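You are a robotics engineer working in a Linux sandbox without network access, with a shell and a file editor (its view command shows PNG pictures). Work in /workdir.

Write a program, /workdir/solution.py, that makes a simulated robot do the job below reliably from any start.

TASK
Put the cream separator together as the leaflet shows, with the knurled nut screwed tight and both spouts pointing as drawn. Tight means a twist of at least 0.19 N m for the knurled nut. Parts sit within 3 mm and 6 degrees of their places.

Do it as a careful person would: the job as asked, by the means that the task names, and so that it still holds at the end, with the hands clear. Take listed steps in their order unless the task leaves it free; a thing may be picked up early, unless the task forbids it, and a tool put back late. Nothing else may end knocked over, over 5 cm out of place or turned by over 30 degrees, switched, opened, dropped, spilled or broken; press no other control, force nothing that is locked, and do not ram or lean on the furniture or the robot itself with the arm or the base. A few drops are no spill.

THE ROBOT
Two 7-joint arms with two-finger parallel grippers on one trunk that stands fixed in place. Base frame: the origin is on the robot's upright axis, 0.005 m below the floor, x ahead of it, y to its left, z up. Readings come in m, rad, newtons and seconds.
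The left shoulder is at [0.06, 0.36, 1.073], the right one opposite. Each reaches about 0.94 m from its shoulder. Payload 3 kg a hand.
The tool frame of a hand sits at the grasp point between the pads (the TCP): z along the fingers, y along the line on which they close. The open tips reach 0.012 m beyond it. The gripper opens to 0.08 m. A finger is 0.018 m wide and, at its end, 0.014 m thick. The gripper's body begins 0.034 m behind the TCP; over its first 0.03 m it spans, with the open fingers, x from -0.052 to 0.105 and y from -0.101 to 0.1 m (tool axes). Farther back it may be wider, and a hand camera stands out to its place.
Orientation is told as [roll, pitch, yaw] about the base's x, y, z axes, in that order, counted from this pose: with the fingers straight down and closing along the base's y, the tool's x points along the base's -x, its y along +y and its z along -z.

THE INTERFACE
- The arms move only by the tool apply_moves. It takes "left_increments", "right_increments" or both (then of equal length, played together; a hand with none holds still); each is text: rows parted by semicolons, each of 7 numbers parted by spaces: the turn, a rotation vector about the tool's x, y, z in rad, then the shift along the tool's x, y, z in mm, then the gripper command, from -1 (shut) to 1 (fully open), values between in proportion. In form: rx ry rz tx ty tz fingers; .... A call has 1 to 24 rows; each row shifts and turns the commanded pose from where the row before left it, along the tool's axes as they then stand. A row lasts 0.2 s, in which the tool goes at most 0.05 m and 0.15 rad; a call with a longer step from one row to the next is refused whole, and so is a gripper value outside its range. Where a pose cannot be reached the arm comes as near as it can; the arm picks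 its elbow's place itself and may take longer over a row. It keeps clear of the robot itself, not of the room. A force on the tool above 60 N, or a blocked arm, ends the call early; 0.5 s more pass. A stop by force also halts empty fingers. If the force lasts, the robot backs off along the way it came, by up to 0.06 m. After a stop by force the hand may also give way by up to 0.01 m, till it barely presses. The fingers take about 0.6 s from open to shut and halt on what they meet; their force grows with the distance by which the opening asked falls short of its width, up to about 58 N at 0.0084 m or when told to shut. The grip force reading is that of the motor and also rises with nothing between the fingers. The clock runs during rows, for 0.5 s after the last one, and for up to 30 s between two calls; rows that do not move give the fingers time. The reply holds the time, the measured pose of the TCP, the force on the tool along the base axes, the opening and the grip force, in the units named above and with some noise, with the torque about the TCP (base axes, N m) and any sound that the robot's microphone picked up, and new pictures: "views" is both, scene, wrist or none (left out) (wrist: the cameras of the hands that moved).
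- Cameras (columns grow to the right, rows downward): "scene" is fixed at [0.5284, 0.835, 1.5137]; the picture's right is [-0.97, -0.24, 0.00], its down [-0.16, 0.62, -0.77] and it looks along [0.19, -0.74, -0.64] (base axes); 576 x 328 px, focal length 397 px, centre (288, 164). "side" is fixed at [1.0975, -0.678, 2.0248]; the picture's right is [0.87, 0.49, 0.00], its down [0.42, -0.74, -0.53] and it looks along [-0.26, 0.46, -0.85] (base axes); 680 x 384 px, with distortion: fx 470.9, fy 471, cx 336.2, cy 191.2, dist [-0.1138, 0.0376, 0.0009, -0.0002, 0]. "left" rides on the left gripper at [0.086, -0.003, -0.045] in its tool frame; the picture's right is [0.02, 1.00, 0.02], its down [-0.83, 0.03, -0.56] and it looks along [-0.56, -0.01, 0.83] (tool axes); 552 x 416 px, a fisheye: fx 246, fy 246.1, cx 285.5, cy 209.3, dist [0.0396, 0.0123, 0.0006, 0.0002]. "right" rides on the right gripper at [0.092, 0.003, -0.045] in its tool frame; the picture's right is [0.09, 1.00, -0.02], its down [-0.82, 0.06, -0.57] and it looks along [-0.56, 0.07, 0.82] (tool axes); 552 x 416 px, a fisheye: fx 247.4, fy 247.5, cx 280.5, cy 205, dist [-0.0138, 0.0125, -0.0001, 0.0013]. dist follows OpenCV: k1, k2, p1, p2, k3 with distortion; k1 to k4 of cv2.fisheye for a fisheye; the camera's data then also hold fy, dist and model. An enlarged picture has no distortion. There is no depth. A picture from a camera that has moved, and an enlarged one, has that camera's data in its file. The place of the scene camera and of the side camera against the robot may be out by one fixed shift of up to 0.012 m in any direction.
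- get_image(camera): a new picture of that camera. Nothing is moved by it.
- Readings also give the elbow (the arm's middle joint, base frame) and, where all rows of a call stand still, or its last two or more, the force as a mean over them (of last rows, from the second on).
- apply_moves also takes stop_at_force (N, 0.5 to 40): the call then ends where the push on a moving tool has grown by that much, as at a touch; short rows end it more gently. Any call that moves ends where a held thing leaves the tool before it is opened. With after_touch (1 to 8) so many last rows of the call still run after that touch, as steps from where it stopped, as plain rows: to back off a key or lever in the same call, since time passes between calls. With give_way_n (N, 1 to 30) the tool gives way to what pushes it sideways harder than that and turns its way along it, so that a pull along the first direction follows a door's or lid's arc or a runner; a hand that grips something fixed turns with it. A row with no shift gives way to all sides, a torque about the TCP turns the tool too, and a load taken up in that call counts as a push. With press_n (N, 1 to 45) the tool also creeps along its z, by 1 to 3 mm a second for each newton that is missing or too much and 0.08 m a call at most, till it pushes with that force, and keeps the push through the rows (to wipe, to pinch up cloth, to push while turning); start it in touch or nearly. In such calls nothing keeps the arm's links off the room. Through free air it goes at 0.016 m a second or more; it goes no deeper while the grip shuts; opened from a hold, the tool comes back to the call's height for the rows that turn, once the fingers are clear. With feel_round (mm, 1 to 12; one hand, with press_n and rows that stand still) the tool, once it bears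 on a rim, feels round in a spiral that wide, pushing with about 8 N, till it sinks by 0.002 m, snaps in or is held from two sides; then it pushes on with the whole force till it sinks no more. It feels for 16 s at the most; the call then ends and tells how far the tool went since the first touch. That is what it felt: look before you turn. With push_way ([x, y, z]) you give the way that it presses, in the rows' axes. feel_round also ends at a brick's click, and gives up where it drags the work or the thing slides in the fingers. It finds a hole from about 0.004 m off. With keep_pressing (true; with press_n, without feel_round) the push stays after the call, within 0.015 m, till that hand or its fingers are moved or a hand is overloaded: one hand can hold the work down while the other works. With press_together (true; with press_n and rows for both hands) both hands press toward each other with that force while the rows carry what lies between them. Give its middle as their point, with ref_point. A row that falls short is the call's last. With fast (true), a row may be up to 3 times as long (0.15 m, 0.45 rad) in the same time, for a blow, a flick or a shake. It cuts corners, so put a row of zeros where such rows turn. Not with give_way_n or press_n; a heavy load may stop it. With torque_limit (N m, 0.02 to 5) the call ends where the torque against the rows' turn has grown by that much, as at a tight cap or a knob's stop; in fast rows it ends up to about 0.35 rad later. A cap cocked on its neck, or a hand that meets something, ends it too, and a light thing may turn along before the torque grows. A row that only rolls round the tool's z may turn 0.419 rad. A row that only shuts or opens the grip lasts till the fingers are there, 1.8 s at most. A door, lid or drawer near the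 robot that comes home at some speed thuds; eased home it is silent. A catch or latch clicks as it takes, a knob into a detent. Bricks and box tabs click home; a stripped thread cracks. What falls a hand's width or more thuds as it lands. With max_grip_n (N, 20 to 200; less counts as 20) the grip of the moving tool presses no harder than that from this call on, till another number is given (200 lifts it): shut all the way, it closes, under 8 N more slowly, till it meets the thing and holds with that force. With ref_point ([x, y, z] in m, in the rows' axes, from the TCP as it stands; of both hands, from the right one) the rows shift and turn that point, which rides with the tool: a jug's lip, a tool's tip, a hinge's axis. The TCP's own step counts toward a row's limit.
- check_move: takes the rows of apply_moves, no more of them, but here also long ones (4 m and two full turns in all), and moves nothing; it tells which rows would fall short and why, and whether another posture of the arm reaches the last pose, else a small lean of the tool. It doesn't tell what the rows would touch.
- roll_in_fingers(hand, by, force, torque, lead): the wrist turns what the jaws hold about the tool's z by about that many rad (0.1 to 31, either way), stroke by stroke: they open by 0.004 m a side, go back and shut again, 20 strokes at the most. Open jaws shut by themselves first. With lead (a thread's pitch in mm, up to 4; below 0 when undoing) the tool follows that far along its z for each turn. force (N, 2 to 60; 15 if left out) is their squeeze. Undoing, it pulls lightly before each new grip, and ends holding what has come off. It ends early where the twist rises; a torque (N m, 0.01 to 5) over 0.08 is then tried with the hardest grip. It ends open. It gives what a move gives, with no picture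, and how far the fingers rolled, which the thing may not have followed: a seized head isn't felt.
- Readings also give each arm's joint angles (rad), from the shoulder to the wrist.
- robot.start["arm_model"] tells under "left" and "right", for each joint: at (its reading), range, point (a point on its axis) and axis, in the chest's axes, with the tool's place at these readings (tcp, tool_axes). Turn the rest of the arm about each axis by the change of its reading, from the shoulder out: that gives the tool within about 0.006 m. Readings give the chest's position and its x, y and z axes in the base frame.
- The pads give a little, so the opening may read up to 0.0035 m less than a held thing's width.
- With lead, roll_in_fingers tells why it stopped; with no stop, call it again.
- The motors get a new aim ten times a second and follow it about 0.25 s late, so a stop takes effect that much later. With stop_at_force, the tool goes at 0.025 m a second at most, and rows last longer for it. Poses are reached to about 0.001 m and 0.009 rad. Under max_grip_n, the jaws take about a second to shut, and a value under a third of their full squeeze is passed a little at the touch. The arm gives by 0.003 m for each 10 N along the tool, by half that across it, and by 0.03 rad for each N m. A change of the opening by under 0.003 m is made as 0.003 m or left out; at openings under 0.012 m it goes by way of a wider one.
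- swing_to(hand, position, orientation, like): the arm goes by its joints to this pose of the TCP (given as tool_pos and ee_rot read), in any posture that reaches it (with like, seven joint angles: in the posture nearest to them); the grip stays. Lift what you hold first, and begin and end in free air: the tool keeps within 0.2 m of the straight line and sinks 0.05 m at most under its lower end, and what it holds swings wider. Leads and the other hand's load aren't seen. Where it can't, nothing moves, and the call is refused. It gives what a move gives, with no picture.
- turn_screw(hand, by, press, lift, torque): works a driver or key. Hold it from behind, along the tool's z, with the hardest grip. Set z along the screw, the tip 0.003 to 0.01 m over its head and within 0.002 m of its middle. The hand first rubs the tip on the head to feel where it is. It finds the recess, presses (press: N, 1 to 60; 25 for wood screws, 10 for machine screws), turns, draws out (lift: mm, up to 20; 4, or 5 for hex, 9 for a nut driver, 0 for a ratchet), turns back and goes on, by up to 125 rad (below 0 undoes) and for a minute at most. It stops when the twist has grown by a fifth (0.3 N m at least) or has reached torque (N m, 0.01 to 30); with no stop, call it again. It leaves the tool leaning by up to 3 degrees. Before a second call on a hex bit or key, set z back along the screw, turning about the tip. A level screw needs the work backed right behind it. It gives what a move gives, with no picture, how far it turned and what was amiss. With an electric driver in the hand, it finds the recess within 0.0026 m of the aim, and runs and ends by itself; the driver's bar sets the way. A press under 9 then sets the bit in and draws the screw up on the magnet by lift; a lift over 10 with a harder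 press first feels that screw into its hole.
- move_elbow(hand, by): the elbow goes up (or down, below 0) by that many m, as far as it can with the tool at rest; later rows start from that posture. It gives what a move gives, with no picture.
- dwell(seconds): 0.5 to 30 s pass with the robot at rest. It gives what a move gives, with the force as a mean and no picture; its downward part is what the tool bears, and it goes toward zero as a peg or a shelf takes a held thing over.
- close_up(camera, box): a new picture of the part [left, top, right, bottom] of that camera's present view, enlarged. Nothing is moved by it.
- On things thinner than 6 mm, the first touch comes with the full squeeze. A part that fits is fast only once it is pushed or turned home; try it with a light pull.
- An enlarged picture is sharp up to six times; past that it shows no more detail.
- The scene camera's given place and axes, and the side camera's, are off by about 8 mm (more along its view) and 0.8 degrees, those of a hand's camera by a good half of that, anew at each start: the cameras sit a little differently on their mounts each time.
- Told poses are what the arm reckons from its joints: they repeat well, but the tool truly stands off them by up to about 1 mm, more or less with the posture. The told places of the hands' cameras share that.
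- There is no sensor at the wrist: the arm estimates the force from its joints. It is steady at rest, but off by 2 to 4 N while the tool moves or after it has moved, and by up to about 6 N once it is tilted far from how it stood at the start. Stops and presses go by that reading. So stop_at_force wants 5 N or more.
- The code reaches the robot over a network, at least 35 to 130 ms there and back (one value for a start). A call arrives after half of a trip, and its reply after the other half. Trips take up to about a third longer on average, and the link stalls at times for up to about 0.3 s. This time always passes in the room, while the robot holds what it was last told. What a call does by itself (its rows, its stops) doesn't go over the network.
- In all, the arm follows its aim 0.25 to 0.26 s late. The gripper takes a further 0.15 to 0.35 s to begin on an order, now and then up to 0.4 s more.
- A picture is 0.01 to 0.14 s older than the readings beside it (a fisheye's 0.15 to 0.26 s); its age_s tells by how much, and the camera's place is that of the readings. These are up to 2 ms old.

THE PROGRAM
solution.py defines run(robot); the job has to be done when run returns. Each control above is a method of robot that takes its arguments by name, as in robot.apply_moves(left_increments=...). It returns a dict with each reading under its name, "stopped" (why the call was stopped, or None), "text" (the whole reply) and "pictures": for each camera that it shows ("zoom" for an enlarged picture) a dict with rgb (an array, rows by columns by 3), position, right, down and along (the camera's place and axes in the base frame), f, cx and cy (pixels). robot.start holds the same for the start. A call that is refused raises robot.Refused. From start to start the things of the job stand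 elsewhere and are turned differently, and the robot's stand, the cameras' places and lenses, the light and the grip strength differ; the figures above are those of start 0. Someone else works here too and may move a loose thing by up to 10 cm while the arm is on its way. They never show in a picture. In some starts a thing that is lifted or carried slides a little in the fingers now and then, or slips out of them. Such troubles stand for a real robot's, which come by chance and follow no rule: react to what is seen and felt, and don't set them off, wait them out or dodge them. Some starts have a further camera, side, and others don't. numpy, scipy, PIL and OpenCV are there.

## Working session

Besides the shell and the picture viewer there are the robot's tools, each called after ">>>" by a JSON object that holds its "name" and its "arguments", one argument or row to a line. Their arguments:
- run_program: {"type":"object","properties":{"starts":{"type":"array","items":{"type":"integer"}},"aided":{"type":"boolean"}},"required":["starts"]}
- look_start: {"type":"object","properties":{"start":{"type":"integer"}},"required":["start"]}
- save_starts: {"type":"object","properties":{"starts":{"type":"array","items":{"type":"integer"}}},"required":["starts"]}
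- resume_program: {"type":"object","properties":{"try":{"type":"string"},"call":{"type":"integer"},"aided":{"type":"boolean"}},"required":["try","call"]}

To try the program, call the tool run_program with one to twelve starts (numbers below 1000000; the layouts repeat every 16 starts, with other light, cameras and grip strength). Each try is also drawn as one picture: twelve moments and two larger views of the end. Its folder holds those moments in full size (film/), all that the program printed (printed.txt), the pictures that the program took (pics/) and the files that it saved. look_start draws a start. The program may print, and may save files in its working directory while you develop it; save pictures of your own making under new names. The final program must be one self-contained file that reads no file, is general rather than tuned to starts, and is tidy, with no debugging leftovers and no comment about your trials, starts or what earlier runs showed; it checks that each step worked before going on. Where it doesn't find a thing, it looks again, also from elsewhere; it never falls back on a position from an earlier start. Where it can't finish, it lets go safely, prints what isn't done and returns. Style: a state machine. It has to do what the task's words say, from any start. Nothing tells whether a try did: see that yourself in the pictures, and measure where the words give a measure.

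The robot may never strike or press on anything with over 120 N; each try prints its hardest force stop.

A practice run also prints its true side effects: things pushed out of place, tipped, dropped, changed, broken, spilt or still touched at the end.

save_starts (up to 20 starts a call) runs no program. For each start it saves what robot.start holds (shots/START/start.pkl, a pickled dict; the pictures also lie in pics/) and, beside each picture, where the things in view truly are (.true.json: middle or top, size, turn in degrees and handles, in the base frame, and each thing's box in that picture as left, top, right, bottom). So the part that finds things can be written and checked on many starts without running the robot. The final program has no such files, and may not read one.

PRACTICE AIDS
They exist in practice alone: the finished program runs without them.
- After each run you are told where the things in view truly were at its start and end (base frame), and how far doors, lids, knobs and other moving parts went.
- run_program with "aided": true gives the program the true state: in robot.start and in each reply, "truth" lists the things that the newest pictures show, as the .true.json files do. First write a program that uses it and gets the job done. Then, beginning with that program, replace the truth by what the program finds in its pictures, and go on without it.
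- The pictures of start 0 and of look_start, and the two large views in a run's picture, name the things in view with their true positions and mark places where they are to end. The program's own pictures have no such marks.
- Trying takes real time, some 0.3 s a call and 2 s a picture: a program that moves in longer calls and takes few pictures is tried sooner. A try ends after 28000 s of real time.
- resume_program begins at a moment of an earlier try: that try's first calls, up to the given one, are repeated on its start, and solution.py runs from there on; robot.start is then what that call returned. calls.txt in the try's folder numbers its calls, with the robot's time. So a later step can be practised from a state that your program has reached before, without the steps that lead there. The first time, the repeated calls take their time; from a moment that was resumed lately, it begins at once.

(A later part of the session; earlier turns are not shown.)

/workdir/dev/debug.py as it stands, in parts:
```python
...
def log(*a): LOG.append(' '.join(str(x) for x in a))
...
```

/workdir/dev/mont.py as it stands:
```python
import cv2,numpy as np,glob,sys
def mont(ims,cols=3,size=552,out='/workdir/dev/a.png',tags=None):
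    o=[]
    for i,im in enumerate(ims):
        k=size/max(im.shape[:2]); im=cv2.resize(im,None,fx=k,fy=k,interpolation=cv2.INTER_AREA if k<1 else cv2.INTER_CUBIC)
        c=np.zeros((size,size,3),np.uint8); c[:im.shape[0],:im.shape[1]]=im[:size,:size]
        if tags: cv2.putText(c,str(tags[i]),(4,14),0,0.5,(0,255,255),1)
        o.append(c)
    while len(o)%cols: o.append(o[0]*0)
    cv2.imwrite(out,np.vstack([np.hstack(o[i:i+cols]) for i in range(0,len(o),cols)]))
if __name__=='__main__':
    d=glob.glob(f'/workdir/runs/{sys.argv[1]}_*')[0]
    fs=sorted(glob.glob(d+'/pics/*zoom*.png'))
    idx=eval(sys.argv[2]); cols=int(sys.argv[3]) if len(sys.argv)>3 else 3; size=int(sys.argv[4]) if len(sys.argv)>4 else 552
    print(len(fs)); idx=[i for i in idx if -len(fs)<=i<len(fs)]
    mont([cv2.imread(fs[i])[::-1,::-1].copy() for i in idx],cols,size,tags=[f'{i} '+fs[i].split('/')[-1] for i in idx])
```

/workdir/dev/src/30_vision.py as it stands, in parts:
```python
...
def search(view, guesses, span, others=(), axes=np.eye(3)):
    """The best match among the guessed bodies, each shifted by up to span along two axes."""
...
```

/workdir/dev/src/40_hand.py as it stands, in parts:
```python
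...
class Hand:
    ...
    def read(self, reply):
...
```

```bash
cd /workdir/runs && grep -n "choose milk spout" 021_start0/log.txt | head -1; awk '/choose milk spout/{f=1} f' 021_start0/log.txt | cut -c1-190 | head -150
```

```text
55:@78 t151 r138 choose milk spout right
@78 t151 r138 choose milk spout right
    grip left yaw 75 lean 0.00 reach 0.170 room 0.016
@78 t151 r138 approach milk spout right
    fit#82 1 milk spout [637.8 349.3 745.2] h-93.8 t0.0 m0.75 TRUE-seen [-1.5 -1.   0.1] yaw -94.0 tilt 0 z [0.745, 0.797]
    fit#84 1 milk spout [638.8 350.8 744.3] h-90.2 t0.0 m0.07 TRUE-seen [ 13.5 -85.5   1. ] yaw -94.0 tilt 0 z [0.745, 0.797]
PRINT approach: the milk spout is no longer where it was
@84 t164 r148 recover milk spout left
@86 t167 r150 look_for milk spout left
     milk spout [652.7 266.5 747.5] h-96.2 t0.0 m0.74 TRUE-seen [-0.3 -1.2 -2.2] yaw -94.0 tilt 0 z [0.745, 0.797]
@88 t170 r155 choose milk spout left
    grip left yaw 75 lean 0.00 reach 0.146 room 0.077
@88 t170 r155 approach milk spout left
    fit#90 1 milk spout [654.  266.2 745.4] h-93.8 t0.0 m0.76 TRUE-seen [-1.7 -0.9 -0.1] yaw -94.0 tilt 0 z [0.745, 0.797]
    fit#92 1 milk spout [653.6 266.4 744.4] h-91.0 t0.0 m0.69 TRUE-seen [-1.3 -1.   0.9] yaw -94.0 tilt 0 z [0.745, 0.797]
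    fit#92 2 milk spout [653.9 266.4 744.9] h-91.1 t0.0 m0.68 TRUE-seen [-1.5 -1.   0.4] yaw -94.0 tilt 0 z [0.745, 0.797]
    fit#92 2 milk spout [654.  265.8 746. ] h-91.1 t0.0 m0.62 TRUE-seen [-1.7 -0.5 -0.7] yaw -94.0 tilt 0 z [0.745, 0.797]
@92 t178 r162 take milk spout left
      #97  {'stop_at_force': 8} [705.6 257.2 798.9] F [1.2, -1.3, 2.1] Tz 0.01 o 0.0243 0.0 
      #98  {'max_grip_n': 200} [705.7 257.2 799. ] F [1.6, -1.3, 2.3] Tz 0.01 o 0.0074 58.0 
@99 t186 r167 carry milk spout left
@101 t192 r174 line_up milk spout left
    fit#102 1 milk spout [726.   -2.  915.4] h118.8 t0.1 m0.49 TRUE-seen [-0.3  1.1 -0.1] yaw 116.0 tilt 2 z [0.913, 0.97]
    fit#102 1 milk spout [726.   -2.  915.4] h115.0 t0.0 m0.46 TRUE-seen [-0.3  1.  -0.1] yaw 116.0 tilt 2 z [0.913, 0.97]
    fit#102 1 milk spout [719.    4.2 914.1] h118.9 t6.6 m0.27 TRUE-seen [ 5.7 -2.4  1.4] yaw 116.0 tilt 2 z [0.913, 0.97]
    fit#102 1 milk spout [719.3   3.6 914. ] h119.0 t6.3 m0.26 TRUE-seen [ 5.4 -2.   1.4] yaw 116.0 tilt 2 z [0.913, 0.97]
    fit#102 1 milk spout [731.9  -1.8 911.6] h119.1 t6.4 m0.34 TRUE-seen [-5.  -1.8  3.9] yaw 116.0 tilt 2 z [0.913, 0.97]
    fit#102 1 milk spout [731.3  -1.8 911.9] h118.2 t6.2 m0.35 TRUE-seen [-4.5 -1.8  3.5] yaw 116.0 tilt 2 z [0.913, 0.97]
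    fit#102 1 milk spout [719.9  14.7 912.3] h119.2 t13.7 m0.19 TRUE-seen [  3.7 -10.    3.7] yaw 116.0 tilt 2 z [0.913, 0.97]
    fit#102 1 milk spout [721.   16.  912.4] h126.6 t14.2 m0.21 TRUE-seen [  2.8 -11.    3.6] yaw 116.0 tilt 2 z [0.913, 0.97]
    fit#102 1 milk spout [737.4  -7.  914.2] h119.5 t13.0 m0.21 TRUE-seen [-9.7  0.5  1.7] yaw 116.0 tilt 2 z [0.913, 0.97]
    fit#102 1 milk spout [736.4  -5.9 913.5] h117.7 t11.3 m0.23 TRUE-seen [-9.1  0.1  2.3] yaw 116.0 tilt 2 z [0.913, 0.97]
    fit#102 1 milk spout [705.7  15.4 917.2] h119.2 t22.5 m0.16 TRUE-seen [16.7 -7.1 -0. ] yaw 116.0 tilt 2 z [0.913, 0.97]
    fit#102 1 milk spout [705.7  14.7 917.2] h126.3 t22.8 m0.14 TRUE-seen [16.8 -6.3  0.1] yaw 116.0 tilt 2 z [0.913, 0.97]
    fit#102 1 milk spout [743.4 -15.3 917.1] h119.4 t23.3 m0.15 TRUE-seen [-14.6   4.6   0.3] yaw 116.0 tilt 2 z [0.913, 0.97]
    fit#102 1 milk spout [740.9 -14.6 918. ] h112.5 t23.0 m0.17 TRUE-seen [-12.8   3.8  -0.7] yaw 116.0 tilt 2 z [0.913, 0.97]
    in hand: shift [ 0.7  0.3 -0.4] turn [0.3 0.2 3.7]
@102 t192 r177 lower milk spout left
      #107  {'stop_at_force': 6.0} [676.7 -24.6 864.7] F [2.1, -0.7, 2.2] Tz 0.09 o 0.0074 57.7 stopped in row 22 (left hand): touch
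@107 t202 r186 let_go milk spout left
      #108  {'max_grip_n': 200} [677.8 -24.4 864.7] F [1.4, -1.5, 1.5] Tz 0.05 o 0.0123 0.1 
@109 t205 r188 check milk spout left
    fit#111 1 milk spout [725.3  -3.  812.2] h119.8 t0.2 m0.71 TRUE-seen [-0.1 -0.4 -0.9] yaw 119.0 tilt 0 z [0.811, 0.863]
@111 t207 r191 choose cream spout left
    grip right yaw 45 lean 0.00 reach 0.015 room 0.045
@111 t207 r191 approach cream spout left
    fit#114 1 cream spout [ 877.8 -325.3  745.1] h75.4 t0.0 m0.74 TRUE-seen [ 0.5 -1.   0.1] yaw 75.0 tilt 0 z [0.745, 0.781]
    fit#116 1 cream spout [ 877.8 -325.3  744.4] h75.5 t0.0 m0.69 TRUE-seen [ 0.6 -1.   0.8] yaw 75.0 tilt 0 z [0.745, 0.781]
    fit#116 2 cream spout [ 877.9 -325.3  744.8] h75.4 t0.0 m0.71 TRUE-seen [ 0.4 -1.   0.4] yaw 75.0 tilt 0 z [0.745, 0.781]
    fit#116 2 cream spout [ 877.5 -325.2  745.5] h75.5 t0.0 m0.69 TRUE-seen [ 0.8 -1.  -0.2] yaw 75.0 tilt 0 z [0.745, 0.781]
@116 t220 r201 take cream spout right
      #121  {'stop_at_force': 8} [ 840.  -288.5  778.5] F [0.5, -0.5, 1.5] Tz 0.09 o 0.0248 0.0 
      #122  {'max_grip_n': 200} [ 840.  -288.5  778.9] F [0.5, -0.3, 2.5] Tz 0.09 o 0.0066 58.0 
@123 t228 r207 carry cream spout right
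@125 t234 r214 line_up cream spout right
    fit#126 1 cream spout [723.5  -4.3 916.7] h-121.4 t0.8 m0.38 TRUE-seen [-0.6  0.3 -0.5] yaw -120.0 tilt 3 z [0.91, 0.957]
    fit#126 1 cream spout [723.8  -4.2 916.5] h-118.3 t1.3 m0.47 TRUE-seen [-0.8  0.5 -0.3] yaw -120.0 tilt 3 z [0.91, 0.957]
    fit#126 1 cream spout [723.8  -5.2 919.2] h-121.9 t6.8 m0.32 TRUE-seen [ 0.9  1.9 -2.9] yaw -120.0 tilt 3 z [0.91, 0.957]
    fit#126 1 cream spout [721.5  -3.5 917.9] h-121.3 t6.3 m0.36 TRUE-seen [ 3.   0.3 -1.6] yaw -120.0 tilt 3 z [0.91, 0.957]
    fit#126 1 cream spout [720.   -1.  915.1] h-120.6 t6.6 m0.26 TRUE-seen [ 1.  -4.2  1.2] yaw -120.0 tilt 3 z [0.91, 0.957]
    fit#126 1 cream spout [720.8  -1.5 915.6] h-109.7 t6.5 m0.28 TRUE-seen [ 0.3 -3.7  0.7] yaw -120.0 tilt 3 z [0.91, 0.957]
    fit#126 1 cream spout [744.1  -1.1 909.7] h-121.3 t14.6 m0.19 TRUE-seen [-17.4  -0.9   7.1] yaw -120.0 tilt 3 z [0.91, 0.957]
    fit#126 1 cream spout [744.   -0.8 909.5] h-123.7 t14.8 m0.19 TRUE-seen [-17.3  -1.    7.3] yaw -120.0 tilt 3 z [0.91, 0.957]
    fit#126 1 cream spout [719.8  -2.9 914. ] h-123.1 t12.6 m0.18 TRUE-seen [-0.6 -3.   2.6] yaw -120.0 tilt 3 z [0.91, 0.957]
    fit#126 1 cream spout [720.7  -2.8 914.3] h-116.1 t11.1 m0.19 TRUE-seen [-1.  -2.9  2.3] yaw -120.0 tilt 3 z [0.91, 0.957]
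    fit#126 1 cream spout [739.    4.  915.9] h-119.8 t23.3 m0.19 TRUE-seen [-9.9 -5.   1.7] yaw -120.0 tilt 3 z [0.91, 0.957]
    fit#126 1 cream spout [740.3   3.  916.7] h-127.1 t23.8 m0.23 TRUE-seen [-11.   -4.2   1. ] yaw -120.0 tilt 3 z [0.91, 0.957]
    fit#126 1 cream spout [708.2  -3.  919.1] h-123.2 t20.0 m0.17 TRUE-seen [ 9.2 -4.  -1.8] yaw -120.0 tilt 3 z [0.91, 0.957]
    fit#126 1 cream spout [709.1  -3.5 919.3] h-123.2 t19.5 m0.16 TRUE-seen [ 8.5 -3.6 -2. ] yaw -120.0 tilt 3 z [0.91, 0.957]
    in hand: shift [-1.3  0.5 -1.8] turn [ 0.7  1.  -3.6]
@126 t234 r216 lower cream spout right
      #131  {'stop_at_force': 6.0} [749.1 -49.7 890.6] F [1.9, -0.8, 2.8] Tz 0.39 o 0.0066 58.0 stopped in row 10 (right hand): touch
      #134  {'stop_at_force': 6.0} [748.8 -49.9 890.6] F [1.5, 0.0, 2.5] Tz 0.23 o 0.0066 57.7 stopped in row 3 (right hand): touch
      #137  {'stop_at_force': 6.0} [748.8 -49.9 890.4] F [1.7, -1.4, 1.5] Tz 0.19 o 0.0066 58.3 stopped in row 3 (right hand): touch
      #140  {'stop_at_force': 6.0} [748.5 -49.9 890.4] F [1.3, 0.1, 1.7] Tz 0.13 o 0.0066 58.1 stopped in row 2 (right hand): touch
      #143  {'stop_at_force': 6.0} [749.  -50.1 890.4] F [1.9, -1.5, 2.3] Tz 0.12 o 0.0065 58.1 stopped in row 2 (right hand): touch
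      #146  {'stop_at_force': 6.0} [748.5 -49.6 890.4] F [1.7, -0.7, 1.5] Tz 0.1 o 0.0065 58.0 stopped in row 2 (right hand): touch
      #149  {'stop_at_force': 6.0} [749.  -49.5 890.2] F [0.9, -1.3, 1.5] Tz 0.31 o 0.0065 57.8 stopped in row 2 (right hand): touch
      #152  {'stop_at_force': 6.0} [748.9 -49.3 890.1] F [1.0, -0.7, 1.6] Tz 0.45 o 0.0065 57.5 stopped in row 2 (right hand): touch
PRINT lower: the cream spout didn't go down onto its seat
@154 t262 r248 recover cream spout right
@155 t264 r250 carry cream spout right
@156 t266 r252 line_up cream spout right
    fit#157 1 cream spout [723.3  -2.4 914.2] h-122.3 t0.8 m0.51 TRUE-seen [ 0.7 -0.4  1. ] yaw -123.0 tilt 3 z [0.911, 0.955]
    fit#157 1 cream spout [723.4  -2.4 914.2] h-122.4 t0.9 m0.51 TRUE-seen [ 0.6 -0.4  1. ] yaw -123.0 tilt 3 z [0.911, 0.955]
    fit#157 1 cream spout [734.3  -5.1 912.2] h-120.2 t7.1 m0.23 TRUE-seen [-8.1  2.9  3.1] yaw -123.0 tilt 3 z [0.911, 0.955]
    fit#157 1 cream spout [732.6  -5.9 912.9] h-120.8 t5.0 m0.24 TRUE-seen [-6.9  3.3  2.3] yaw -123.0 tilt 3 z [0.911, 0.955]
    fit#157 1 cream spout [721.   -0.7 913.9] h-122.9 t6.0 m0.27 TRUE-seen [ 1.5 -3.1  1.4] yaw -123.0 tilt 3 z [0.911, 0.955]
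    fit#157 1 cream spout [720.5  -1.1 913.8] h-112.9 t6.1 m0.31 TRUE-seen [ 2.  -2.7  1.5] yaw -123.0 tilt 3 z [0.911, 0.955]
    fit#157 1 cream spout [746.   -7.1 908.8] h-120.4 t14.5 m0.23 TRUE-seen [-17.7   6.    7. ] yaw -123.0 tilt 3 z [0.911, 0.955]
    fit#157 1 cream spout [746.2  -7.1 908.9] h-128.2 t14.6 m0.21 TRUE-seen [-17.9   5.9   6.9] yaw -123.0 tilt 3 z [0.911, 0.955]
    fit#157 1 cream spout [720.9  -1.1 912.9] h-121.4 t13.2 m0.18 TRUE-seen [-0.4 -3.6  2.8] yaw -123.0 tilt 3 z [0.911, 0.955]
    fit#157 1 cream spout [721.9  -1.  913.2] h-115.0 t11.7 m0.19 TRUE-seen [-0.9 -3.6  2.4] yaw -123.0 tilt 3 z [0.911, 0.955]
    fit#157 1 cream spout [734.5   1.5 916.1] h-118.7 t23.2 m0.19 TRUE-seen [-4.1 -1.4  0.5] yaw -123.0 tilt 3 z [0.911, 0.955]
    fit#157 1 cream spout [733.4   3.2 915.9] h-124.0 t23.1 m0.19 TRUE-seen [-3.  -3.   0.7] yaw -123.0 tilt 3 z [0.911, 0.955]
    fit#157 1 cream spout [713.1   3.2 912.9] h-118.1 t23.7 m0.12 TRUE-seen [ 4.6 -9.3  3.8] yaw -123.0 tilt 3 z [0.911, 0.955]
    fit#157 1 cream spout [713.1   3.1 912.9] h-117.3 t23.9 m0.12 TRUE-seen [ 4.7 -9.4  3.8] yaw -123.0 tilt 3 z [0.911, 0.955]
    in hand: shift [-2.5 -1.6 -1.5] turn [ 1.6  0.6 -2.8]
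@157 t266 r254 lower cream spout right
      #162  {'stop_at_force': 6.0} [750.4 -50.  890. ] F [0.0, -0.4, 2.1] Tz 0.15 o 0.0065 58.1 stopped in row 10 (right hand): touch
@162 t273 r261 let_go cream spout right
      #163  {'max_grip_n': 200} [749.3 -50.1 890.2] F [0.4, -0.9, 1.0] Tz 0.12 o 0.0125 0.1 
@164 t275 r263 check cream spout right
    fit#166 1 cream spout [725.1  -3.6 857.2] h-123.3 t0.0 m0.75 TRUE-seen [ 0.1  0.6 -0. ] yaw -123.0 tilt 0 z [0.857, 0.893]
@166 t280 r267 choose float chamber right
    grip left yaw -128 lean 0.05 reach 0.008 room 0.017
@166 t280 r267 approach float chamber right
    fit#170 1 float chamber [855.3  61.8 745.9] h0.0 t0.0 m0.74 TRUE-seen [ 0.7 -0.8 -0.7] yaw -142.0 tilt 0 z [0.745, 0.791]
    fit#172 1 float chamber [855.1  61.6 745.2] h0.0 t0.0 m0.66 TRUE-seen [ 0.9 -0.6  0.1] yaw -142.0 tilt 0 z [0.745, 0.791]
    fit#172 2 float chamber [855.2  61.5 745.2] h0.0 t0.0 m0.65 TRUE-seen [ 0.8 -0.5  0. ] yaw -142.0 tilt 0 z [0.745, 0.791]
    fit#172 2 float chamber [855.3  62.  746. ] h0.0 t0.0 m0.55 TRUE-seen [ 0.7 -1.  -0.8] yaw -142.0 tilt 0 z [0.745, 0.791]
@172 t294 r278 take float chamber left
      #177  {'stop_at_force': 8} [814.7  93.3 798.6] F [0.0, 0.0, 1.5] Tz -0.02 o 0.0205 0.0 
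      #178  {'max_grip_n': 200} [814.6  93.5 798.6] F [0.0, -0.4, 1.5] Tz 0.01 o 0.0023 57.8 
@179 t302 r283 carry float chamber left
@180 t304 r287 line_up float chamber left
    fit#181 1 float chamber [727.7  -1.4 916.7] h-1.4 t0.6 m0.75 TRUE-seen [ 0.5 -0.7  0.5] yaw -142.0 tilt 1 z [0.916, 0.964]
    in hand: shift [ 1.7 -0.6  0.5] turn [-0.3  0.4  0. ]
@181 t304 r288 lower float chamber left
      #186  {'stop_at_force': 6.0} [686.1  27.  939.5] F [2.6, 0.1, 4.1] Tz 0.1 o 0.0023 57.8 
@186 t310 r293 let_go float chamber left
      #187  {'max_grip_n': 200} [686.3  27.1 939. ] F [1.4, 0.3, 4.7] Tz 0.1 o 0.0087 1.4 
@188 t312 r299 check float chamber left
    fit#190 1 float chamber [726.7  -3.5 887.7] h-1.7 t0.1 m0.73 TRUE-seen [-0.6 -0.5 -1.5] yaw -142.0 tilt 0 z [0.887, 0.932]
@190 t314 r301 choose float left
    grip left yaw 0 lean 0.00 reach 0.242 room 0.021
@190 t314 r301 approach float left
    fit#192 1 float [578.1 174.1 745.5] h0.0 t0.0 m0.84 TRUE-seen [-0.1 -0.1 -0.3] yaw -109.0 tilt 0 z [0.745, 0.775]
    fit#194 1 float [578.  174.  744.8] h0.0 t0.0 m0.69 TRUE-seen [-0.  -0.   0.3] yaw -109.0 tilt 0 z [0.745, 0.775]
    fit#194 2 float [578.3 174.1 744.7] h0.0 t0.0 m0.66 TRUE-seen [-0.3 -0.1  0.5] yaw -109.0 tilt 0 z [0.745, 0.775]
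    fit#194 2 float [577.1 174.1 746. ] h0.0 t0.0 m0.43 TRUE-seen [ 0.9 -0.1 -0.8] yaw -109.0 tilt 0 z [0.745, 0.775]
@194 t320 r307 take float left
      #199  {'stop_at_force': 8} [577.1 174.  772. ] F [1.4, -1.3, 3.8] Tz -0.01 o 0.0294 0.0 
      #200  {'max_grip_n': 40} [577.7 174.  773.6] F [1.5, -0.7, 6.0] Tz -0.14 o 0.0127 35.2 
@201 t330 r314 carry float left
@202 t333 r317 line_up float left
    fit#203 1 float [727.3  -2.  955.6] h-1.2 t1.6 m0.38 TRUE-seen [ 0.9  0.4 -1.4] yaw -111.0 tilt 0 z [0.953, 0.984]
    fit#203 1 float [728.8  -1.2 959.1] h-1.1 t6.4 m0.23 TRUE-seen [-2.4 -0.4 -4.8] yaw -111.0 tilt 0 z [0.953, 0.984]
    fit#203 1 float [729.1  -2.4 953.4] h-1.2 t1.8 m0.60 TRUE-seen [-0.7  0.3  0.8] yaw -111.0 tilt 0 z [0.953, 0.984]
    fit#203 1 float [724.1  -0.2 959.7] h-1.4 t14.7 m0.20 TRUE-seen [ 0.1 -2.  -5.1] yaw -111.0 tilt 0 z [0.953, 0.984]
    fit#203 1 float [738.5  -2.3 959.4] h-1.0 t12.7 m0.17 TRUE-seen [-7.3  0.  -4.9] yaw -111.0 tilt 0 z [0.953, 0.984]
    fit#203 1 float [718.7   2.3 960.5] h-1.1 t23.4 m0.22 TRUE-seen [ 3.4 -4.  -5.1] yaw -111.0 tilt 0 z [0.953, 0.984]
    fit#203 1 float [740.9  -2.7 960.6] h-0.9 t23.3 m0.16 TRUE-seen [-7.1  0.4 -5.2] yaw -111.0 tilt 0 z [0.953, 0.984]
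    fit#204 1 float chamber [726.9  -4.1 886.4] h-1.7 t0.0 m0.55 TRUE-seen [-0.9  0.1 -0.1] yaw -142.0 tilt 0 z [0.887, 0.932]
    in hand: shift [-2.1 -0.2  2.6] turn [ 0.1 -1.8 -0. ]
@204 t333 r321 lower float left
      #209  {'stop_at_force': 6.0} [725.8  -4.4 928.7] F [1.0, -0.2, 6.8] Tz -0.03 o 0.0127 34.9 
@209 t339 r326 let_go float left
      #210  {'max_grip_n': 200} [725.7  -4.4 928.7] F [1.6, -0.6, 2.0] Tz -0.04 o 0.0257 0.0 
@211 t343 r330 check float left
    fit#213 1 float [727.1  -5.  899.7] h-1.7 t0.3 m0.66 TRUE-seen [-0.1 -0.  -0.5] yaw -111.0 tilt 0 z [0.899, 0.929]
```

View /workdir/runs/021_start0/film.png

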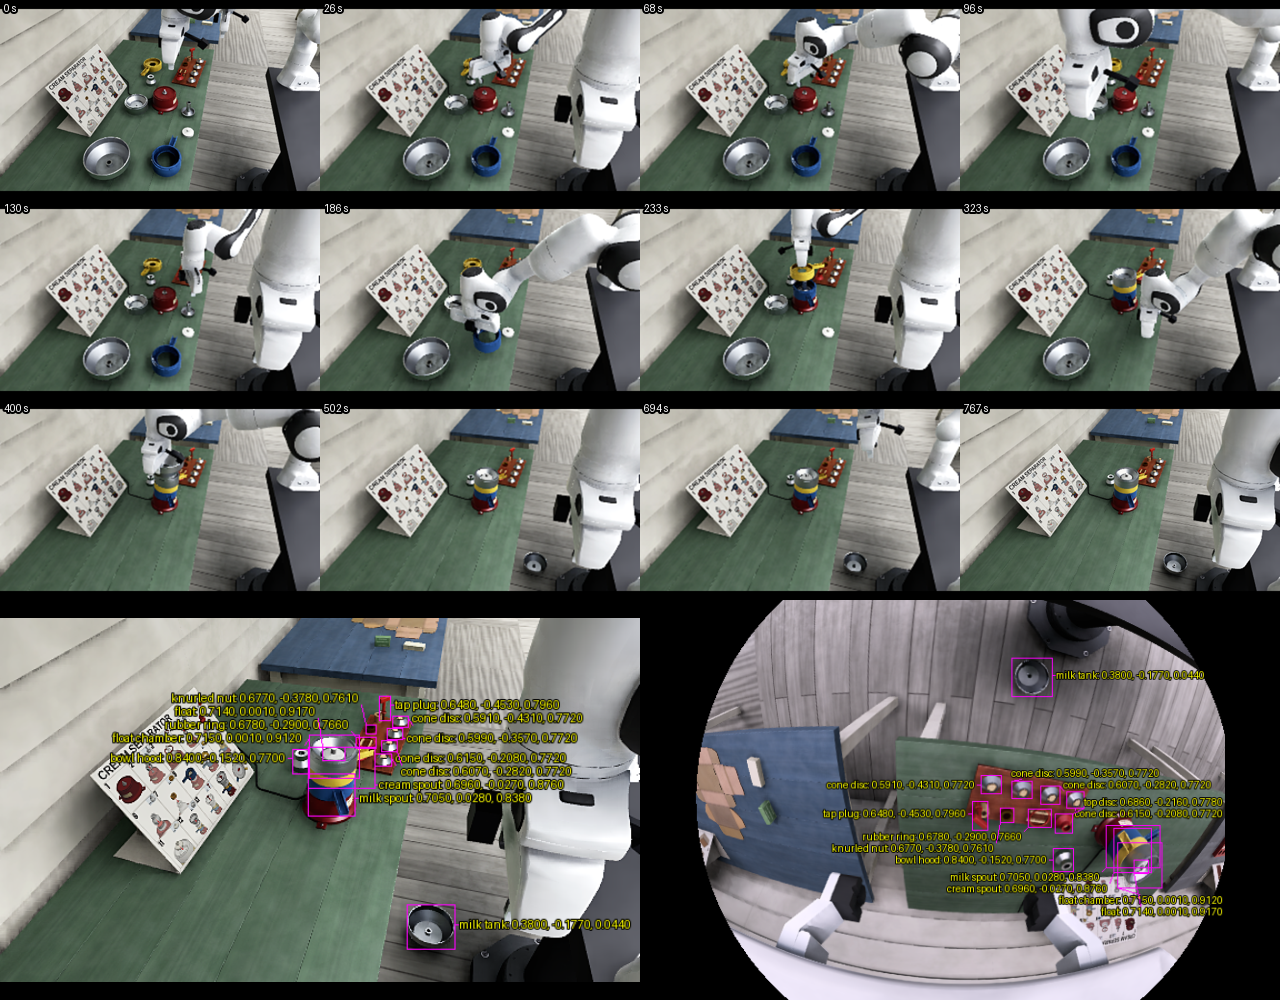

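```bash
cd /workdir/runs && cat > ../dev/lg.py <<'E'
"""lg.py RUN FROM_PATTERN [lines] : condensed log"""
import sys,re
L=open(f'/workdir/runs/{sys.argv[1]}/log.txt').read().split('\n')
i=next((i for i,l in enumerate(L) if re.search(sys.argv[2],l)),0); out=[]
for l in L[i:]:
    l=re.sub(r' +',' ',l).replace("{'stop_at_force': 6.0}",'feel').replace("{'stop_at_force': 8}",'feel8').replace("{'max_grip_n': 200}",'jaw').replace('TRUE-seen','T')
    l=re.sub(r'stopped in row \d+ \(\w+ hand\): ','',l)
    m=re.match(r' fit(#\d+) \d ([a-z ]+).* m(-?[\d.]+)',l)
    if m and out and out[-1][0]==m.group(1,2):
        if float(m[3])>=out[-1][1] or ' 2 ' in l[:14]: out[-1]=(m.group(1,2),float(m[3]),l)
        continue
    out.append((m.group(1,2) if m else None,float(m[3]) if m else 0,l))
for o in out[:int(sys.argv[3]) if len(sys.argv)>3 else 60]: print(o[2][:200])
E
python3 ../dev/lg.py 021_start0 "take milk tank" 42; echo; python3 ../dev/lg.py 021_start1 "take milk tank" 40
```

```text
@217 t352 r340 take milk tank left
 #222 feel8 [818.5 489.4 813.7] F [1.2, -1.0, 1.8] Tz -0.06 o 0.0198 0.0 
 #223 jaw [818.7 489.6 813.8] F [1.3, -0.4, 2.0] Tz -0.02 o 0.002 58.0 
@224 t360 r346 carry milk tank left
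@225 t365 r352 line_up milk tank left
 fit#226 1 milk tank [735.3 -1.8 959. ] h-31.5 t0.5 m0.54 T [ 1. -2. -2.5] yaw -110.0 tilt 1 z [0.955, 1.035]
 in hand: shift [-7.1 2.7 -1.5] turn [-0.5 -0.3 0. ]
@226 t365 r353 lower milk tank left
 #231 feel [731. 77.6 995.4] F [1.0, 0.5, -0.4] Tz 0.06 o 0.002 58.0 touch
 #234 feel [749.1 73.9 995.3] F [0.9, -1.0, -0.9] Tz -0.01 o 0.002 57.8 touch
 #237 feel [766.3 66.9 995.3] F [1.8, -1.0, -0.1] Tz 0.07 o 0.002 57.5 touch
 #240 feel [781.1 55.1 995.3] F [0.8, -0.8, -1.1] Tz -0.04 o 0.002 57.6 touch
 #242 {} [787.8 44.1 997.6] F [1.8, -0.7, -1.3] Tz 0.06 o 0.002 58.2 left hand out of reach, approached as far as the arm can: row 2 (row 2: the arm is stretched; short by 0.006 m and 0.052 rad)
 #243 feel [788.4 43.6 995.3] F [0.5, -0.7, 0.9] Tz 0.02 o 0.002 58.0 touch
 #245 {} [788.1 42.9 998.1] F [-0.5, 0.4, -0.5] Tz -0.02 o 0.002 57.9 left hand out of reach, approached as far as the arm can: row 1 (row 1: the arm is stretched; short by 0.011 m and 0.122 rad)
 #246 feel [788.9 40.5 996.2] F [3.2, 0.0, 1.0] Tz -0.01 o 0.002 57.8 left hand out of reach, approached as far as the arm can: row 2 (row 2: the arm is stretched; short by 0.005 m and 0.052 rad)
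 #248 {} [789.1 39.5 998.7] F [6.1, -1.1, 0.5] Tz 0.01 o 0.002 57.5 left hand out of reach, approached as far as the arm can: row 1 (row 1: the arm is stretched; short by 0.01 m and 0.105 rad)
 #249 feel [789.1 38.6 997.9] F [4.0, 0.0, 1.2] Tz 0.02 o 0.002 58.2 left hand out of reach, approached as far as the arm can: row 2 (row 2: the arm is stretched; short by 0.003 m and 0.035 rad)
 #251 {} [ 787.1 36.3 1000.7] F [4.2, -1.0, -0.1] Tz 0.02 o 0.002 58.0 left hand out of reach, approached as far as the arm can: row 1 (row 1: the arm is stretched; short by 0.01 m and 0.105 rad)
 #252 feel [ 787.1 31.8 1000.2] F [2.7, 0.9, 1.0] Tz 0.15 o 0.002 57.6 left hand out of reach, approached as far as the arm can: row 4 (row 4: the arm is stretched; short by 0.005 m and 0.035 rad)
 #254 {} [ 785.7 31.2 1000.8] F [2.2, 0.2, 1.3] Tz -0.06 o 0.002 58.2 left hand out of reach, approached as far as the arm can: row 1 (row 1: the arm is stretched; short by 0.01 m and 0.105 rad)
PRINT lower: the milk tank didn't go down onto its seat
@254 t392 r422 recover milk tank left
@255 t393 r424 carry milk tank left
 #256 {} [ 784.2 31.9 1008.1] F [0.5, -1.3, 0.0] Tz -0.13 o 0.002 58.3 left hand out of reach, approached as far as the arm can: row 1 (row 1: the arm is stretched; short by 0.011 m and 0.0 rad)
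PRINT carry: the left arm was stopped on its way
@256 t394 r426 recover milk tank left
@257 t394 r427 carry milk tank left
@258 t397 r430 line_up milk tank left
 fit#259 1 milk tank [724.4 -4.8 954.4] h-32.0 t0.3 m0.69 T [-1.6 -0.3 -1. ] yaw -111.0 tilt 0 z [0.952, 1.032]
 in hand: shift [-9.2 0.7 0.3] turn [-0. -0.3 0. ]
@259 t397 r432 lower milk tank left
 #264 feel [ 730.1 78.5 1003. ] F [0.8, -0.1, 1.5] Tz 0.02 o 0.002 58.1 touch
 #267 feel [ 749.3 76.3 1002.6] F [0.1, -2.5, -0.7] Tz -0.03 o 0.002 57.7 touch
 #270 feel [ 766.7 68.6 1002.5] F [1.1, -1.4, -1.1] Tz -0.01 o 0.002 58.4 touch
 #273 feel [ 781.6 57.7 1002.7] F [0.9, 0.2, -1.8] Tz -0.09 o 0.002 57.6 touch
 #275 {} [ 788.2 48.1 1005.7] F [0.5, 0.0, 0.0] Tz 0.0 o 0.002 57.9 left hand out of reach, approached as far as the arm can: row 2 (row 2: the arm is stretched; short by 0.008 m and 0.087 rad)
 #276 feel [ 788.8 47.1 1002. ] F [0.9, -0.5, 0.1] Tz 0.01 o 0.002 58.6 touch
 #278 {} [ 789.1 47.2 1004.2] F [-0.5, -0.3, -0.9] Tz -0.11 o 0.002 58.6 left hand out of reach, approached as far as the arm can: row 1 (row 1: the arm is stretched; short by 0.009 m and 0.087 rad)
 #279 feel [ 788. 45.5 1002.5] F [2.1, -0.8, 2.8] Tz 0.09 o 0.002 58.1 left hand out of reach, approached as far as the arm can: row 2 (row 2: the arm is stretched; short by 0.005 m and 0.035 rad)
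 #281 {} [ 788.1 44.3 1004.7] F [1.7, -0.1, -1.6] Tz -0.07 o 0.002 57.8 left hand out of reach, approached as far as the arm can: row 1 (row 1: the arm is stretched; short by 0.01 m and 0.105 rad)
 #282 feel [ 787.6 42.2 1002.9] F [1.1, 0.3, -0.3] Tz -0.04 o 0.002 57.8 left hand out of reach, approached as far as the arm can: row 2 (row 2: the arm is stretched; short by 0.006 m and 0.035 rad)

@177 t326 r298 take milk tank left
 #181 feel8 [621.9 240.1 820.5] F [-0.6, -0.4, 2.2] Tz 0.01 o 0.0197 0.0 
 #182 jaw [621.8 240.1 820.6] F [-2.2, -1.4, 4.3] Tz 0.09 o 0.002 47.7 
@183 t335 r304 carry milk tank left
@184 t338 r309 line_up milk tank left
 fit#185 1 milk tank [743.7 20.9 971.9] h-17.3 t0.8 m0.46 T [-5.3 -0.1 -0.9] yaw -141.0 tilt 1 z [0.97, 1.054]
 in hand: shift [4.3 2.5 0.4] turn [ 0.3 0.4 -0. ]
@185 t338 r311 lower milk tank left
 #190 feel [ 690.8 -55.8 1016.5] F [0.0, -0.5, -1.1] Tz -0.14 o 0.002 48.2 touch
 #193 feel [ 675.1 -42.2 1016.8] F [-0.7, 0.3, -1.4] Tz -0.08 o 0.002 48.2 touch
 #196 feel [ 664.3 -24.5 1017.3] F [-0.5, 0.6, -1.0] Tz -0.04 o 0.002 48.2 touch
 #199 feel [ 657. -4.6 1016.6] F [-0.7, 0.9, -1.0] Tz -0.08 o 0.002 47.3 touch
 #202 feel [ 654.4 16.8 1016.6] F [-1.3, 0.1, -1.3] Tz -0.11 o 0.002 47.6 touch
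 #205 feel [ 657. 38.1 1016.6] F [-1.5, -0.3, -0.2] Tz -0.03 o 0.002 48.1 touch
 #208 feel [ 663.3 57.1 1017.1] F [-1.1, 0.7, -1.2] Tz -0.06 o 0.002 48.7 touch
 #211 feel [ 675.4 74.4 1017. ] F [-1.3, 1.3, -1.1] Tz -0.05 o 0.002 48.1 touch
PRINT lower: the milk tank didn't go down onto its seat
@213 t369 r378 recover milk tank left
@214 t370 r379 carry milk tank left
@215 t375 r385 line_up milk tank left
 fit#216 1 milk tank [743.5 15.2 972.1] h-17.3 t0.7 m0.47 T [-3.7 0.3 -2.1] yaw -141.0 tilt 1 z [0.969, 1.053]
 in hand: shift [ 5. 1. -0.4] turn [ 0.8 0.1 -0. ]
@216 t375 r387 lower milk tank left
 #221 feel [ 692.4 -55. 1017. ] F [-0.3, -0.5, -3.3] Tz -0.02 o 0.002 48.2 touch
 #224 feel [ 676.6 -40.9 1016.6] F [-1.3, -0.9, -2.6] Tz 0.14 o 0.002 48.2 touch
 #227 feel [ 665.2 -24. 1016.6] F [-1.8, 0.4, -1.4] Tz 0.0 o 0.002 47.9 touch
 #230 feel [ 657. -5. 1015.8] F [-1.3, 0.3, -1.6] Tz -0.03 o 0.002 47.7 touch
 #233 feel [ 654.6 16.1 1016. ] F [-1.5, -0.2, -1.6] Tz 0.1 o 0.002 48.8 touch
 #236 feel [ 656.2 36.1 1015.1] F [-1.7, -0.7, -1.2] Tz -0.12 o 0.002 47.3 touch
 #239 feel [ 664. 56.6 1014.7] F [-0.3, -0.4, -2.2] Tz -0.07 o 0.002 47.7 touch
 #242 feel [ 674.4 73.9 1015. ] F [-0.4, -0.1, -1.7] Tz 0.02 o 0.002 48.5 touch
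PRINT lower: the milk tank didn't go down onto its seat
@244 t406 r454 recover milk tank left
@245 t407 r455 carry milk tank left
@246 t411 r460 line_up milk tank left
 fit#247 1 milk tank [744.6 15.8 972.7] h-17.1 t0.3 m0.45 T [-3.4 1.1 -2.7] yaw -141.0 tilt 1 z [0.967, 1.055]
 in hand: shift [ 4.5 -0.4 -0.8] turn [ 0.7 -0.2 -0. ]
@247 t411 r462 lower milk tank left
 #252 feel [ 691.6 -54. 1012.2] F [0.2, 0.4, -1.3] Tz -0.12 o 0.002 48.0 touch
 #255 feel [ 676.6 -40.9 1012.1] F [0.6, 0.7, 0.0] Tz -0.01 o 0.002 47.9 touch
```

```bash
cd /workdir/runs && python3 ../dev/lg.py 021_start5 "choose milk spout" 58; echo; python3 ../dev/lg.py 021_start7 "line_up bowl" 16;  python3 ../dev/lg.py 021_start7 "line_up cream" 30
```

```text
@81 t158 r144 choose milk spout right
 grip right yaw 112 lean 0.00 reach 0.014 room 0.030
@81 t158 r144 approach milk spout right
 fit#83 1 milk spout [679. 194.2 749.4] h-124.4 t0.0 m0.74 T [-1. 1.6 -0.6] yaw -125.0 tilt 0 z [0.749, 0.797]
 fit#85 2 milk spout [679.3 194.7 748.5] h-124.3 t0.0 m0.62 T [-1.2 1.1 0.3] yaw -125.0 tilt 0 z [0.749, 0.797]
@85 t166 r151 take milk spout right
 #90 feel8 [633.8 175.3 799.9] F [-0.4, 2.9, -0.1] Tz 0.03 o 0.0236 0.1 
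 #91 jaw [633.7 175.3 800.1] F [-0.4, 3.0, 0.2] Tz 0.03 o 0.0056 38.1 
@92 t174 r157 carry milk spout right
@93 t180 r162 line_up milk spout right
 fit#94 1 milk spout [ 681.1 -194.2 910.2] h107.3 t1.1 m0.50 T [ 0.1 1.8 -2.3] yaw 106.0 tilt 2 z [0.905, 0.96]
 in hand: shift [-0.6 -1.2 -2.1] turn [ 0.7 0.8 -2. ]
@94 t180 r165 lower milk spout right
 #99 feel [ 696.9 -143.3 861.4] F [0.7, 1.0, 0.3] Tz 0.1 o 0.0054 38.5 touch
 #102 feel [ 696.2 -143.4 861.2] F [0.2, 0.1, 0.5] Tz -0.12 o 0.0054 37.9 touch
 #105 feel [ 696.8 -143.1 861.2] F [-0.4, 1.4, 0.8] Tz -0.05 o 0.0054 37.6 touch
 #108 feel [ 696.1 -142.9 860.9] F [-1.0, 1.6, 1.2] Tz -0.07 o 0.0054 37.4 touch
 #111 feel [ 696.9 -143.9 861.3] F [-1.7, 1.6, 1.1] Tz 0.05 o 0.0054 38.1 touch
 #114 feel [ 696.8 -143.8 861.2] F [-0.8, 1.4, 0.6] Tz 0.13 o 0.0054 37.9 touch
 #117 feel [ 696.2 -143.4 861.1] F [-1.7, 0.4, -0.3] Tz 0.12 o 0.0054 37.8 touch
 #120 feel [ 696.8 -143.5 861.2] F [-1.0, -0.4, 1.2] Tz 0.09 o 0.0054 37.5 touch
PRINT lower: the milk spout didn't go down onto its seat
@122 t211 r197 recover milk spout right
@123 t213 r199 carry milk spout right
@124 t214 r200 line_up milk spout right
 fit#125 1 milk spout [ 679.4 -195.1 909.8] h104.7 t1.7 m0.38 T [-0.2 4. -3. ] yaw 104.0 tilt 4 z [0.9, 0.962]
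 in hand: shift [-0.7 -4.8 -4.6] turn [ 2. 1.4 -1.3]
@125 t214 r202 lower milk spout right
 #130 feel [ 696.1 -141.5 860.9] F [0.0, 0.8, -0.6] Tz -0.1 o 0.0053 37.7 touch
 #133 feel [ 696.4 -141. 860.9] F [-0.9, 0.9, -2.0] Tz -0.03 o 0.0053 37.7 touch
 #136 feel [ 696.6 -141.1 861.1] F [-1.4, 1.0, -1.6] Tz -0.14 o 0.0053 38.5 touch
 #139 feel [ 695.4 -141.4 860.8] F [-1.8, 1.8, -0.1] Tz -0.04 o 0.0053 38.4 touch
 #142 feel [ 695.9 -141.3 861. ] F [-1.6, 2.2, -0.2] Tz -0.02 o 0.0053 38.0 touch
 #145 feel [ 696.4 -140.8 860.1] F [-1.6, 2.0, -1.0] Tz -0.19 o 0.0053 38.2 touch
 #148 feel [ 696.4 -140.6 859.3] F [-0.5, 2.7, 3.6] Tz -0.22 o 0.0053 37.4 
@148 t241 r229 let_go milk spout right
 #149 jaw [ 696.5 -140.6 859.3] F [-1.5, 0.9, -0.9] Tz -0.21 o 0.0123 0.0 
@150 t244 r232 check milk spout right
 fit#152 1 milk spout [ 679. -189.1 811. ] h106.5 t0.4 m0.40 T [ 2. 3.7 -2.2] yaw 105.0 tilt 5 z [0.8, 0.866]
 fit#154 1 milk spout [ 679.5 -190. 814. ] h107.5 t0.7 m0.43 T [ 1.9 4.9 -5.2] yaw 105.0 tilt 5 z [0.8, 0.866]
 fit#156 1 milk spout [ 679.6 -189.2 810.4] h109.5 t0.5 m0.38 T [ 1.5 4. -1.6] yaw 105.0 tilt 5 z [0.8, 0.866]
@156 t254 r241 choose milk spout right
 grip right yaw 53 lean 0.15 reach 0.205 room 0.007
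@156 t254 r242 approach milk spout right
 fit#158 1 milk spout [ 679.6 -188. 813.8] h110.6 t0.0 m0.43 T [ 1.6 2.6 -5. ] yaw 105.0 tilt 5 z [0.8, 0.866]
 fit#160 2 milk spout [ 677.2 -189. 814.2] h114.5 t0.0 m0.35 T [ 3.9 3.6 -5.3] yaw 105.0 tilt 5 z [0.8, 0.866]
@160 t261 r249 take milk spout right
 #165 feel8 [ 632.6 -162.8 865.3] F [-0.6, 1.2, 1.0] Tz 0.06 o 0.0238 0.2 
 #166 jaw [ 632.3 -162.8 865.3] F [-1.4, 1.3, 1.4] Tz 0.01 o 0.0011 38.2 
PRINT take: the milk spout isn't between the fingers
@166 t268 r253 recover milk spout right
@168 t271 r255 survey milk spout right
 cream spout [ 763.2 -507.2 748.4] h54.3 t0.0 m0.77 T [-0.7 2.8 0.9] yaw 54.0 tilt 0 z [0.749, 0.782]
 float chamber [844. 0.9 748.8] h0.0 t0.0 m0.76 T [ 0. 0.1 -0.2] yaw -124.0 tilt 0 z [0.749, 0.791]
 milk tank [843.9 180.6 747.9] h0.0 t0.0 m0.72 T [-0.9 -0.6 0.8] yaw -91.0 tilt 0 z [0.749, 0.821]
 float [694.6 -9. 748.5] h0.0 t0.0 m0.72 T [0.4 1. 0.5] yaw -90.0 tilt 0 z [0.749, 0.777]
 tap plug [ 567.9 -563.4 757.8] h146.0 t0.0 m0.71 T [0.1 1.4 0.1] yaw 147.0 tilt 0 z [0.758, 0.834]
 plug holder [ 486.9 -427.6 757.7] h0.0 t0.0 m0.68 

@70 t148 r128 line_up bowl bottom right
 fit#71 1 bowl bottom [ 734. -119.1 847.3] h16.2 t0.8 m0.62 T [0.5 0. 1.4] yaw -74.0 tilt 0 z [0.848, 0.922]
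 fit#72 1 base [ 733.8 -119.4 737.3] h0.0 t0.0 m0.47 
 in hand: shift [ 0.2 -0.1 0.9] turn [0.1 0.9 0. ]
@72 t148 r131 lower bowl bottom right
 #75 feel [ 732.9 -120.2 875.4] F [0.7, -0.4, 1.6] Tz -0.1 o 0.0194 40.7 touch
 #78 feel [ 733.1 -120.8 875.3] F [-1.3, 0.4, 1.3] Tz -0.03 o 0.0194 40.2 touch
 #81 feel [ 733.7 -120.5 875. ] F [0.9, -0.9, -0.8] Tz -0.18 o 0.0194 40.8 touch
 #84 feel [ 733.4 -120.5 867.1] F [0.9, 1.3, -1.9] Tz -0.21 o 0.0194 40.6 touch
 #87 feel [ 733.4 -120.6 871. ] F [2.1, 2.6, -1.1] Tz -1.26 o 0.0185 35.7 touch
 #90 feel [ 733.6 -119.5 871.5] F [-2.6, -0.3, 0.5] Tz -0.57 o 0.0194 40.1 touch
 #93 feel [ 734. -120.8 872.5] F [0.8, 0.4, -0.1] Tz -0.44 o 0.0196 41.0 touch
 #96 feel [ 734.6 -120.4 873.5] F [-1.9, -0.2, -0.7] Tz -0.3 o 0.0191 37.9 touch
PRINT lower: the bowl bottom didn't go down onto its seat
@98 t177 r161 recover bowl bottom right
@99 t179 r164 carry bowl bottom right
@165 t274 r267 line_up cream spout left
 fit#166 1 cream spout [ 736. -120.6 904.4] h136.7 t2.4 m0.60 T [-0. 0.8 -1.1] yaw 137.0 tilt 2 z [0.9, 0.943]
 in hand: shift [ 0.1 0.7 -0.1] turn [-1.9 -0.9 -0.3]
@166 t274 r269 lower cream spout left
 #171 feel [ 682.9 -120.5 881.4] F [-0.6, 0.4, 3.0] Tz -0.04 o 0.0079 44.8 
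@171 t281 r276 let_go cream spout left
 #172 jaw [ 682.8 -120.5 879.2] F [-1.1, 0.2, 1.3] Tz 0.02 o 0.0119 0.0 
@173 t284 r278 check cream spout left
 fit#175 1 cream spout [ 735.7 -120.1 847.8] h136.7 t0.4 m0.75 T [-0.3 0.4 -0.5] yaw 137.0 tilt 0 z [0.847, 0.883]
 fit#177 1 cream spout [ 734.9 -120.2 847.6] h136.3 t0.3 m0.71 T [ 0.5 0.6 -0.3] yaw 137.0 tilt 0 z [0.847, 0.883]
 fit#179 1 cream spout [ 735.4 -120. 848. ] h136.8 t0.5 m0.71 T [-0.1 0.3 -0.6] yaw 137.0 tilt 0 z [0.847, 0.883]
@179 t294 r288 choose cream spout left
 grip right yaw 68 lean 0.00 reach 0.045 room 0.011
@179 t294 r289 approach cream spout left
 fit#183 1 cream spout [ 735.2 -119.3 846.1] h136.6 t0.0 m0.76 T [ 0. -0.2 1.3] yaw 137.0 tilt 0 z [0.847, 0.883]
 fit#185 2 cream spout [ 735.3 -119.3 845.7] h136.5 t0.0 m0.71 T [-0. -0.3 1.6] yaw 137.0 tilt 0 z [0.847, 0.883]
@185 t310 r301 take cream spout right
 #189 feel8 [ 783.3 -139.7 878.6] F [1.2, -0.7, 1.8] Tz -0.02 o 0.0247 0.0 
 #190 jaw [ 783.4 -139.9 878.7] F [1.2, -0.7, 1.6] Tz -0.02 o 0.0077 44.9 
@191 t318 r308 carry cream spout right
@192 t322 r312 line_up cream spout right
 fit#193 1 cream spout [ 734.7 -120.2 906. ] h-136.3 t1.1 m0.50 T [ 0.2 -1.8 3.3] yaw -133.0 tilt 2 z [0.906, 0.947]
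 in hand: shift [ 0.8 0.3 -1.6] turn [-0.5 1.2 2.7]
@193 t322 r315 lower cream spout right
 #198 feel [752.6 -70.3 878.6] F [-0.1, 0.6, 4.9] Tz -0.12 o 0.0077 44.9 
@198 t329 r322 let_go cream spout right
 #199 jaw [752.4 -71.4 877.4] F [-0.2, -0.1, 5.0] Tz -0.07 o 0.0128 0.0 
@200 t332 r327 check cream spout right
 fit#202 1 cream spout [ 734.2 -118.2 846.4] h-130.5 t0.3 m0.75 T [ 0.2 -1.4 0.9] yaw -130.0 tilt 0 z [0.847, 0.883]
 fit#204 1 cream spout [ 734.3 -118.6 846.3] h-130.4 t0.4 m0.70 T [ 0. -0.9 1.1] yaw -130.0 tilt 0 z [0.847, 0.883]
```

```bash
cd /workdir/dev && cat show.py && python3 show.py 021_start0 "[102,126,181,226]" 2 700 && cp a.png b.png && python3 show.py 021_start1 "[185]" 1 1000
```

```text
"""show.py RUN "call numbers" cols size [raw] : pictures of those looks with the last fit drawn"""
import sys,glob,pickle,cv2,numpy as np,json,os
from mont import mont
G={}
exec(''.join(open(f).read() for f in sorted(glob.glob('/workdir/dev/src/*.py'))).replace('@dataclass','@dataclass'),sys.modules['__main__'].__dict__ if __name__=='__main__' else globals())
ALL={s.name:s for s in list(globals().values()) if isinstance(s,Shape)}
def load(run):
    d=glob.glob(f'/workdir/runs/{run}*')[0]; V=pickle.load(open(d+'/views.pkl','rb'))
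    fs=sorted(glob.glob(d+'/pics/*.json'),key=lambda f:int(os.path.basename(f).split('_')[0])); J=[json.load(open(f)) for f in fs]; k=0
    for r in V:
        p=r['picture']
        for i in range(k,len(fs)):
            j=J[i]
            if np.allclose(j['position'],p['position'],atol=2e-5) and abs(j['f']-p['f'])<0.01 and abs(j['cx']-p['cx'])<0.01: r['file']=fs[i][:-4]+'png'; k=i+1; break
    return V
def view_of(r):
    return View(dict(r['picture'],rgb=cv2.imread(r['file'])[...,::-1].copy()),r['tool'],r['mount'],r['opening'])
def draw(v,bodies,others=()):
    im=v.picture['rgb'][...,::-1].copy()
    for b in bodies:
        for p in v.pixels(outline(v,b,others)[0]): cv2.circle(im,tuple(int(x*16) for x in p),16,(0,255,0),-1,cv2.LINE_AA,4)
    return im[::-1,::-1].copy()
if __name__=='__main__':
    V=load(sys.argv[1]); ns=eval(sys.argv[2]); ims=[];tags=[]
    for r in V:
        if r['n'] in ns and 'file' in r:
            v=view_of(r); bs=[];ot=[]
            if r['fits'] and 'raw' not in sys.argv:
                f=r['fits'][-1]; bs=[Body(ALL[f[0]],f[1],f[2])]; ot=[Body(ALL[n],p,f[2]) for n,p in f[4]]
            ims.append(draw(v,bs,ot)); tags.append('%d %s'%(r['n'],r['state']))
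    mont(ims,int(sys.argv[3]),int(sys.argv[4]),tags=tags)
```

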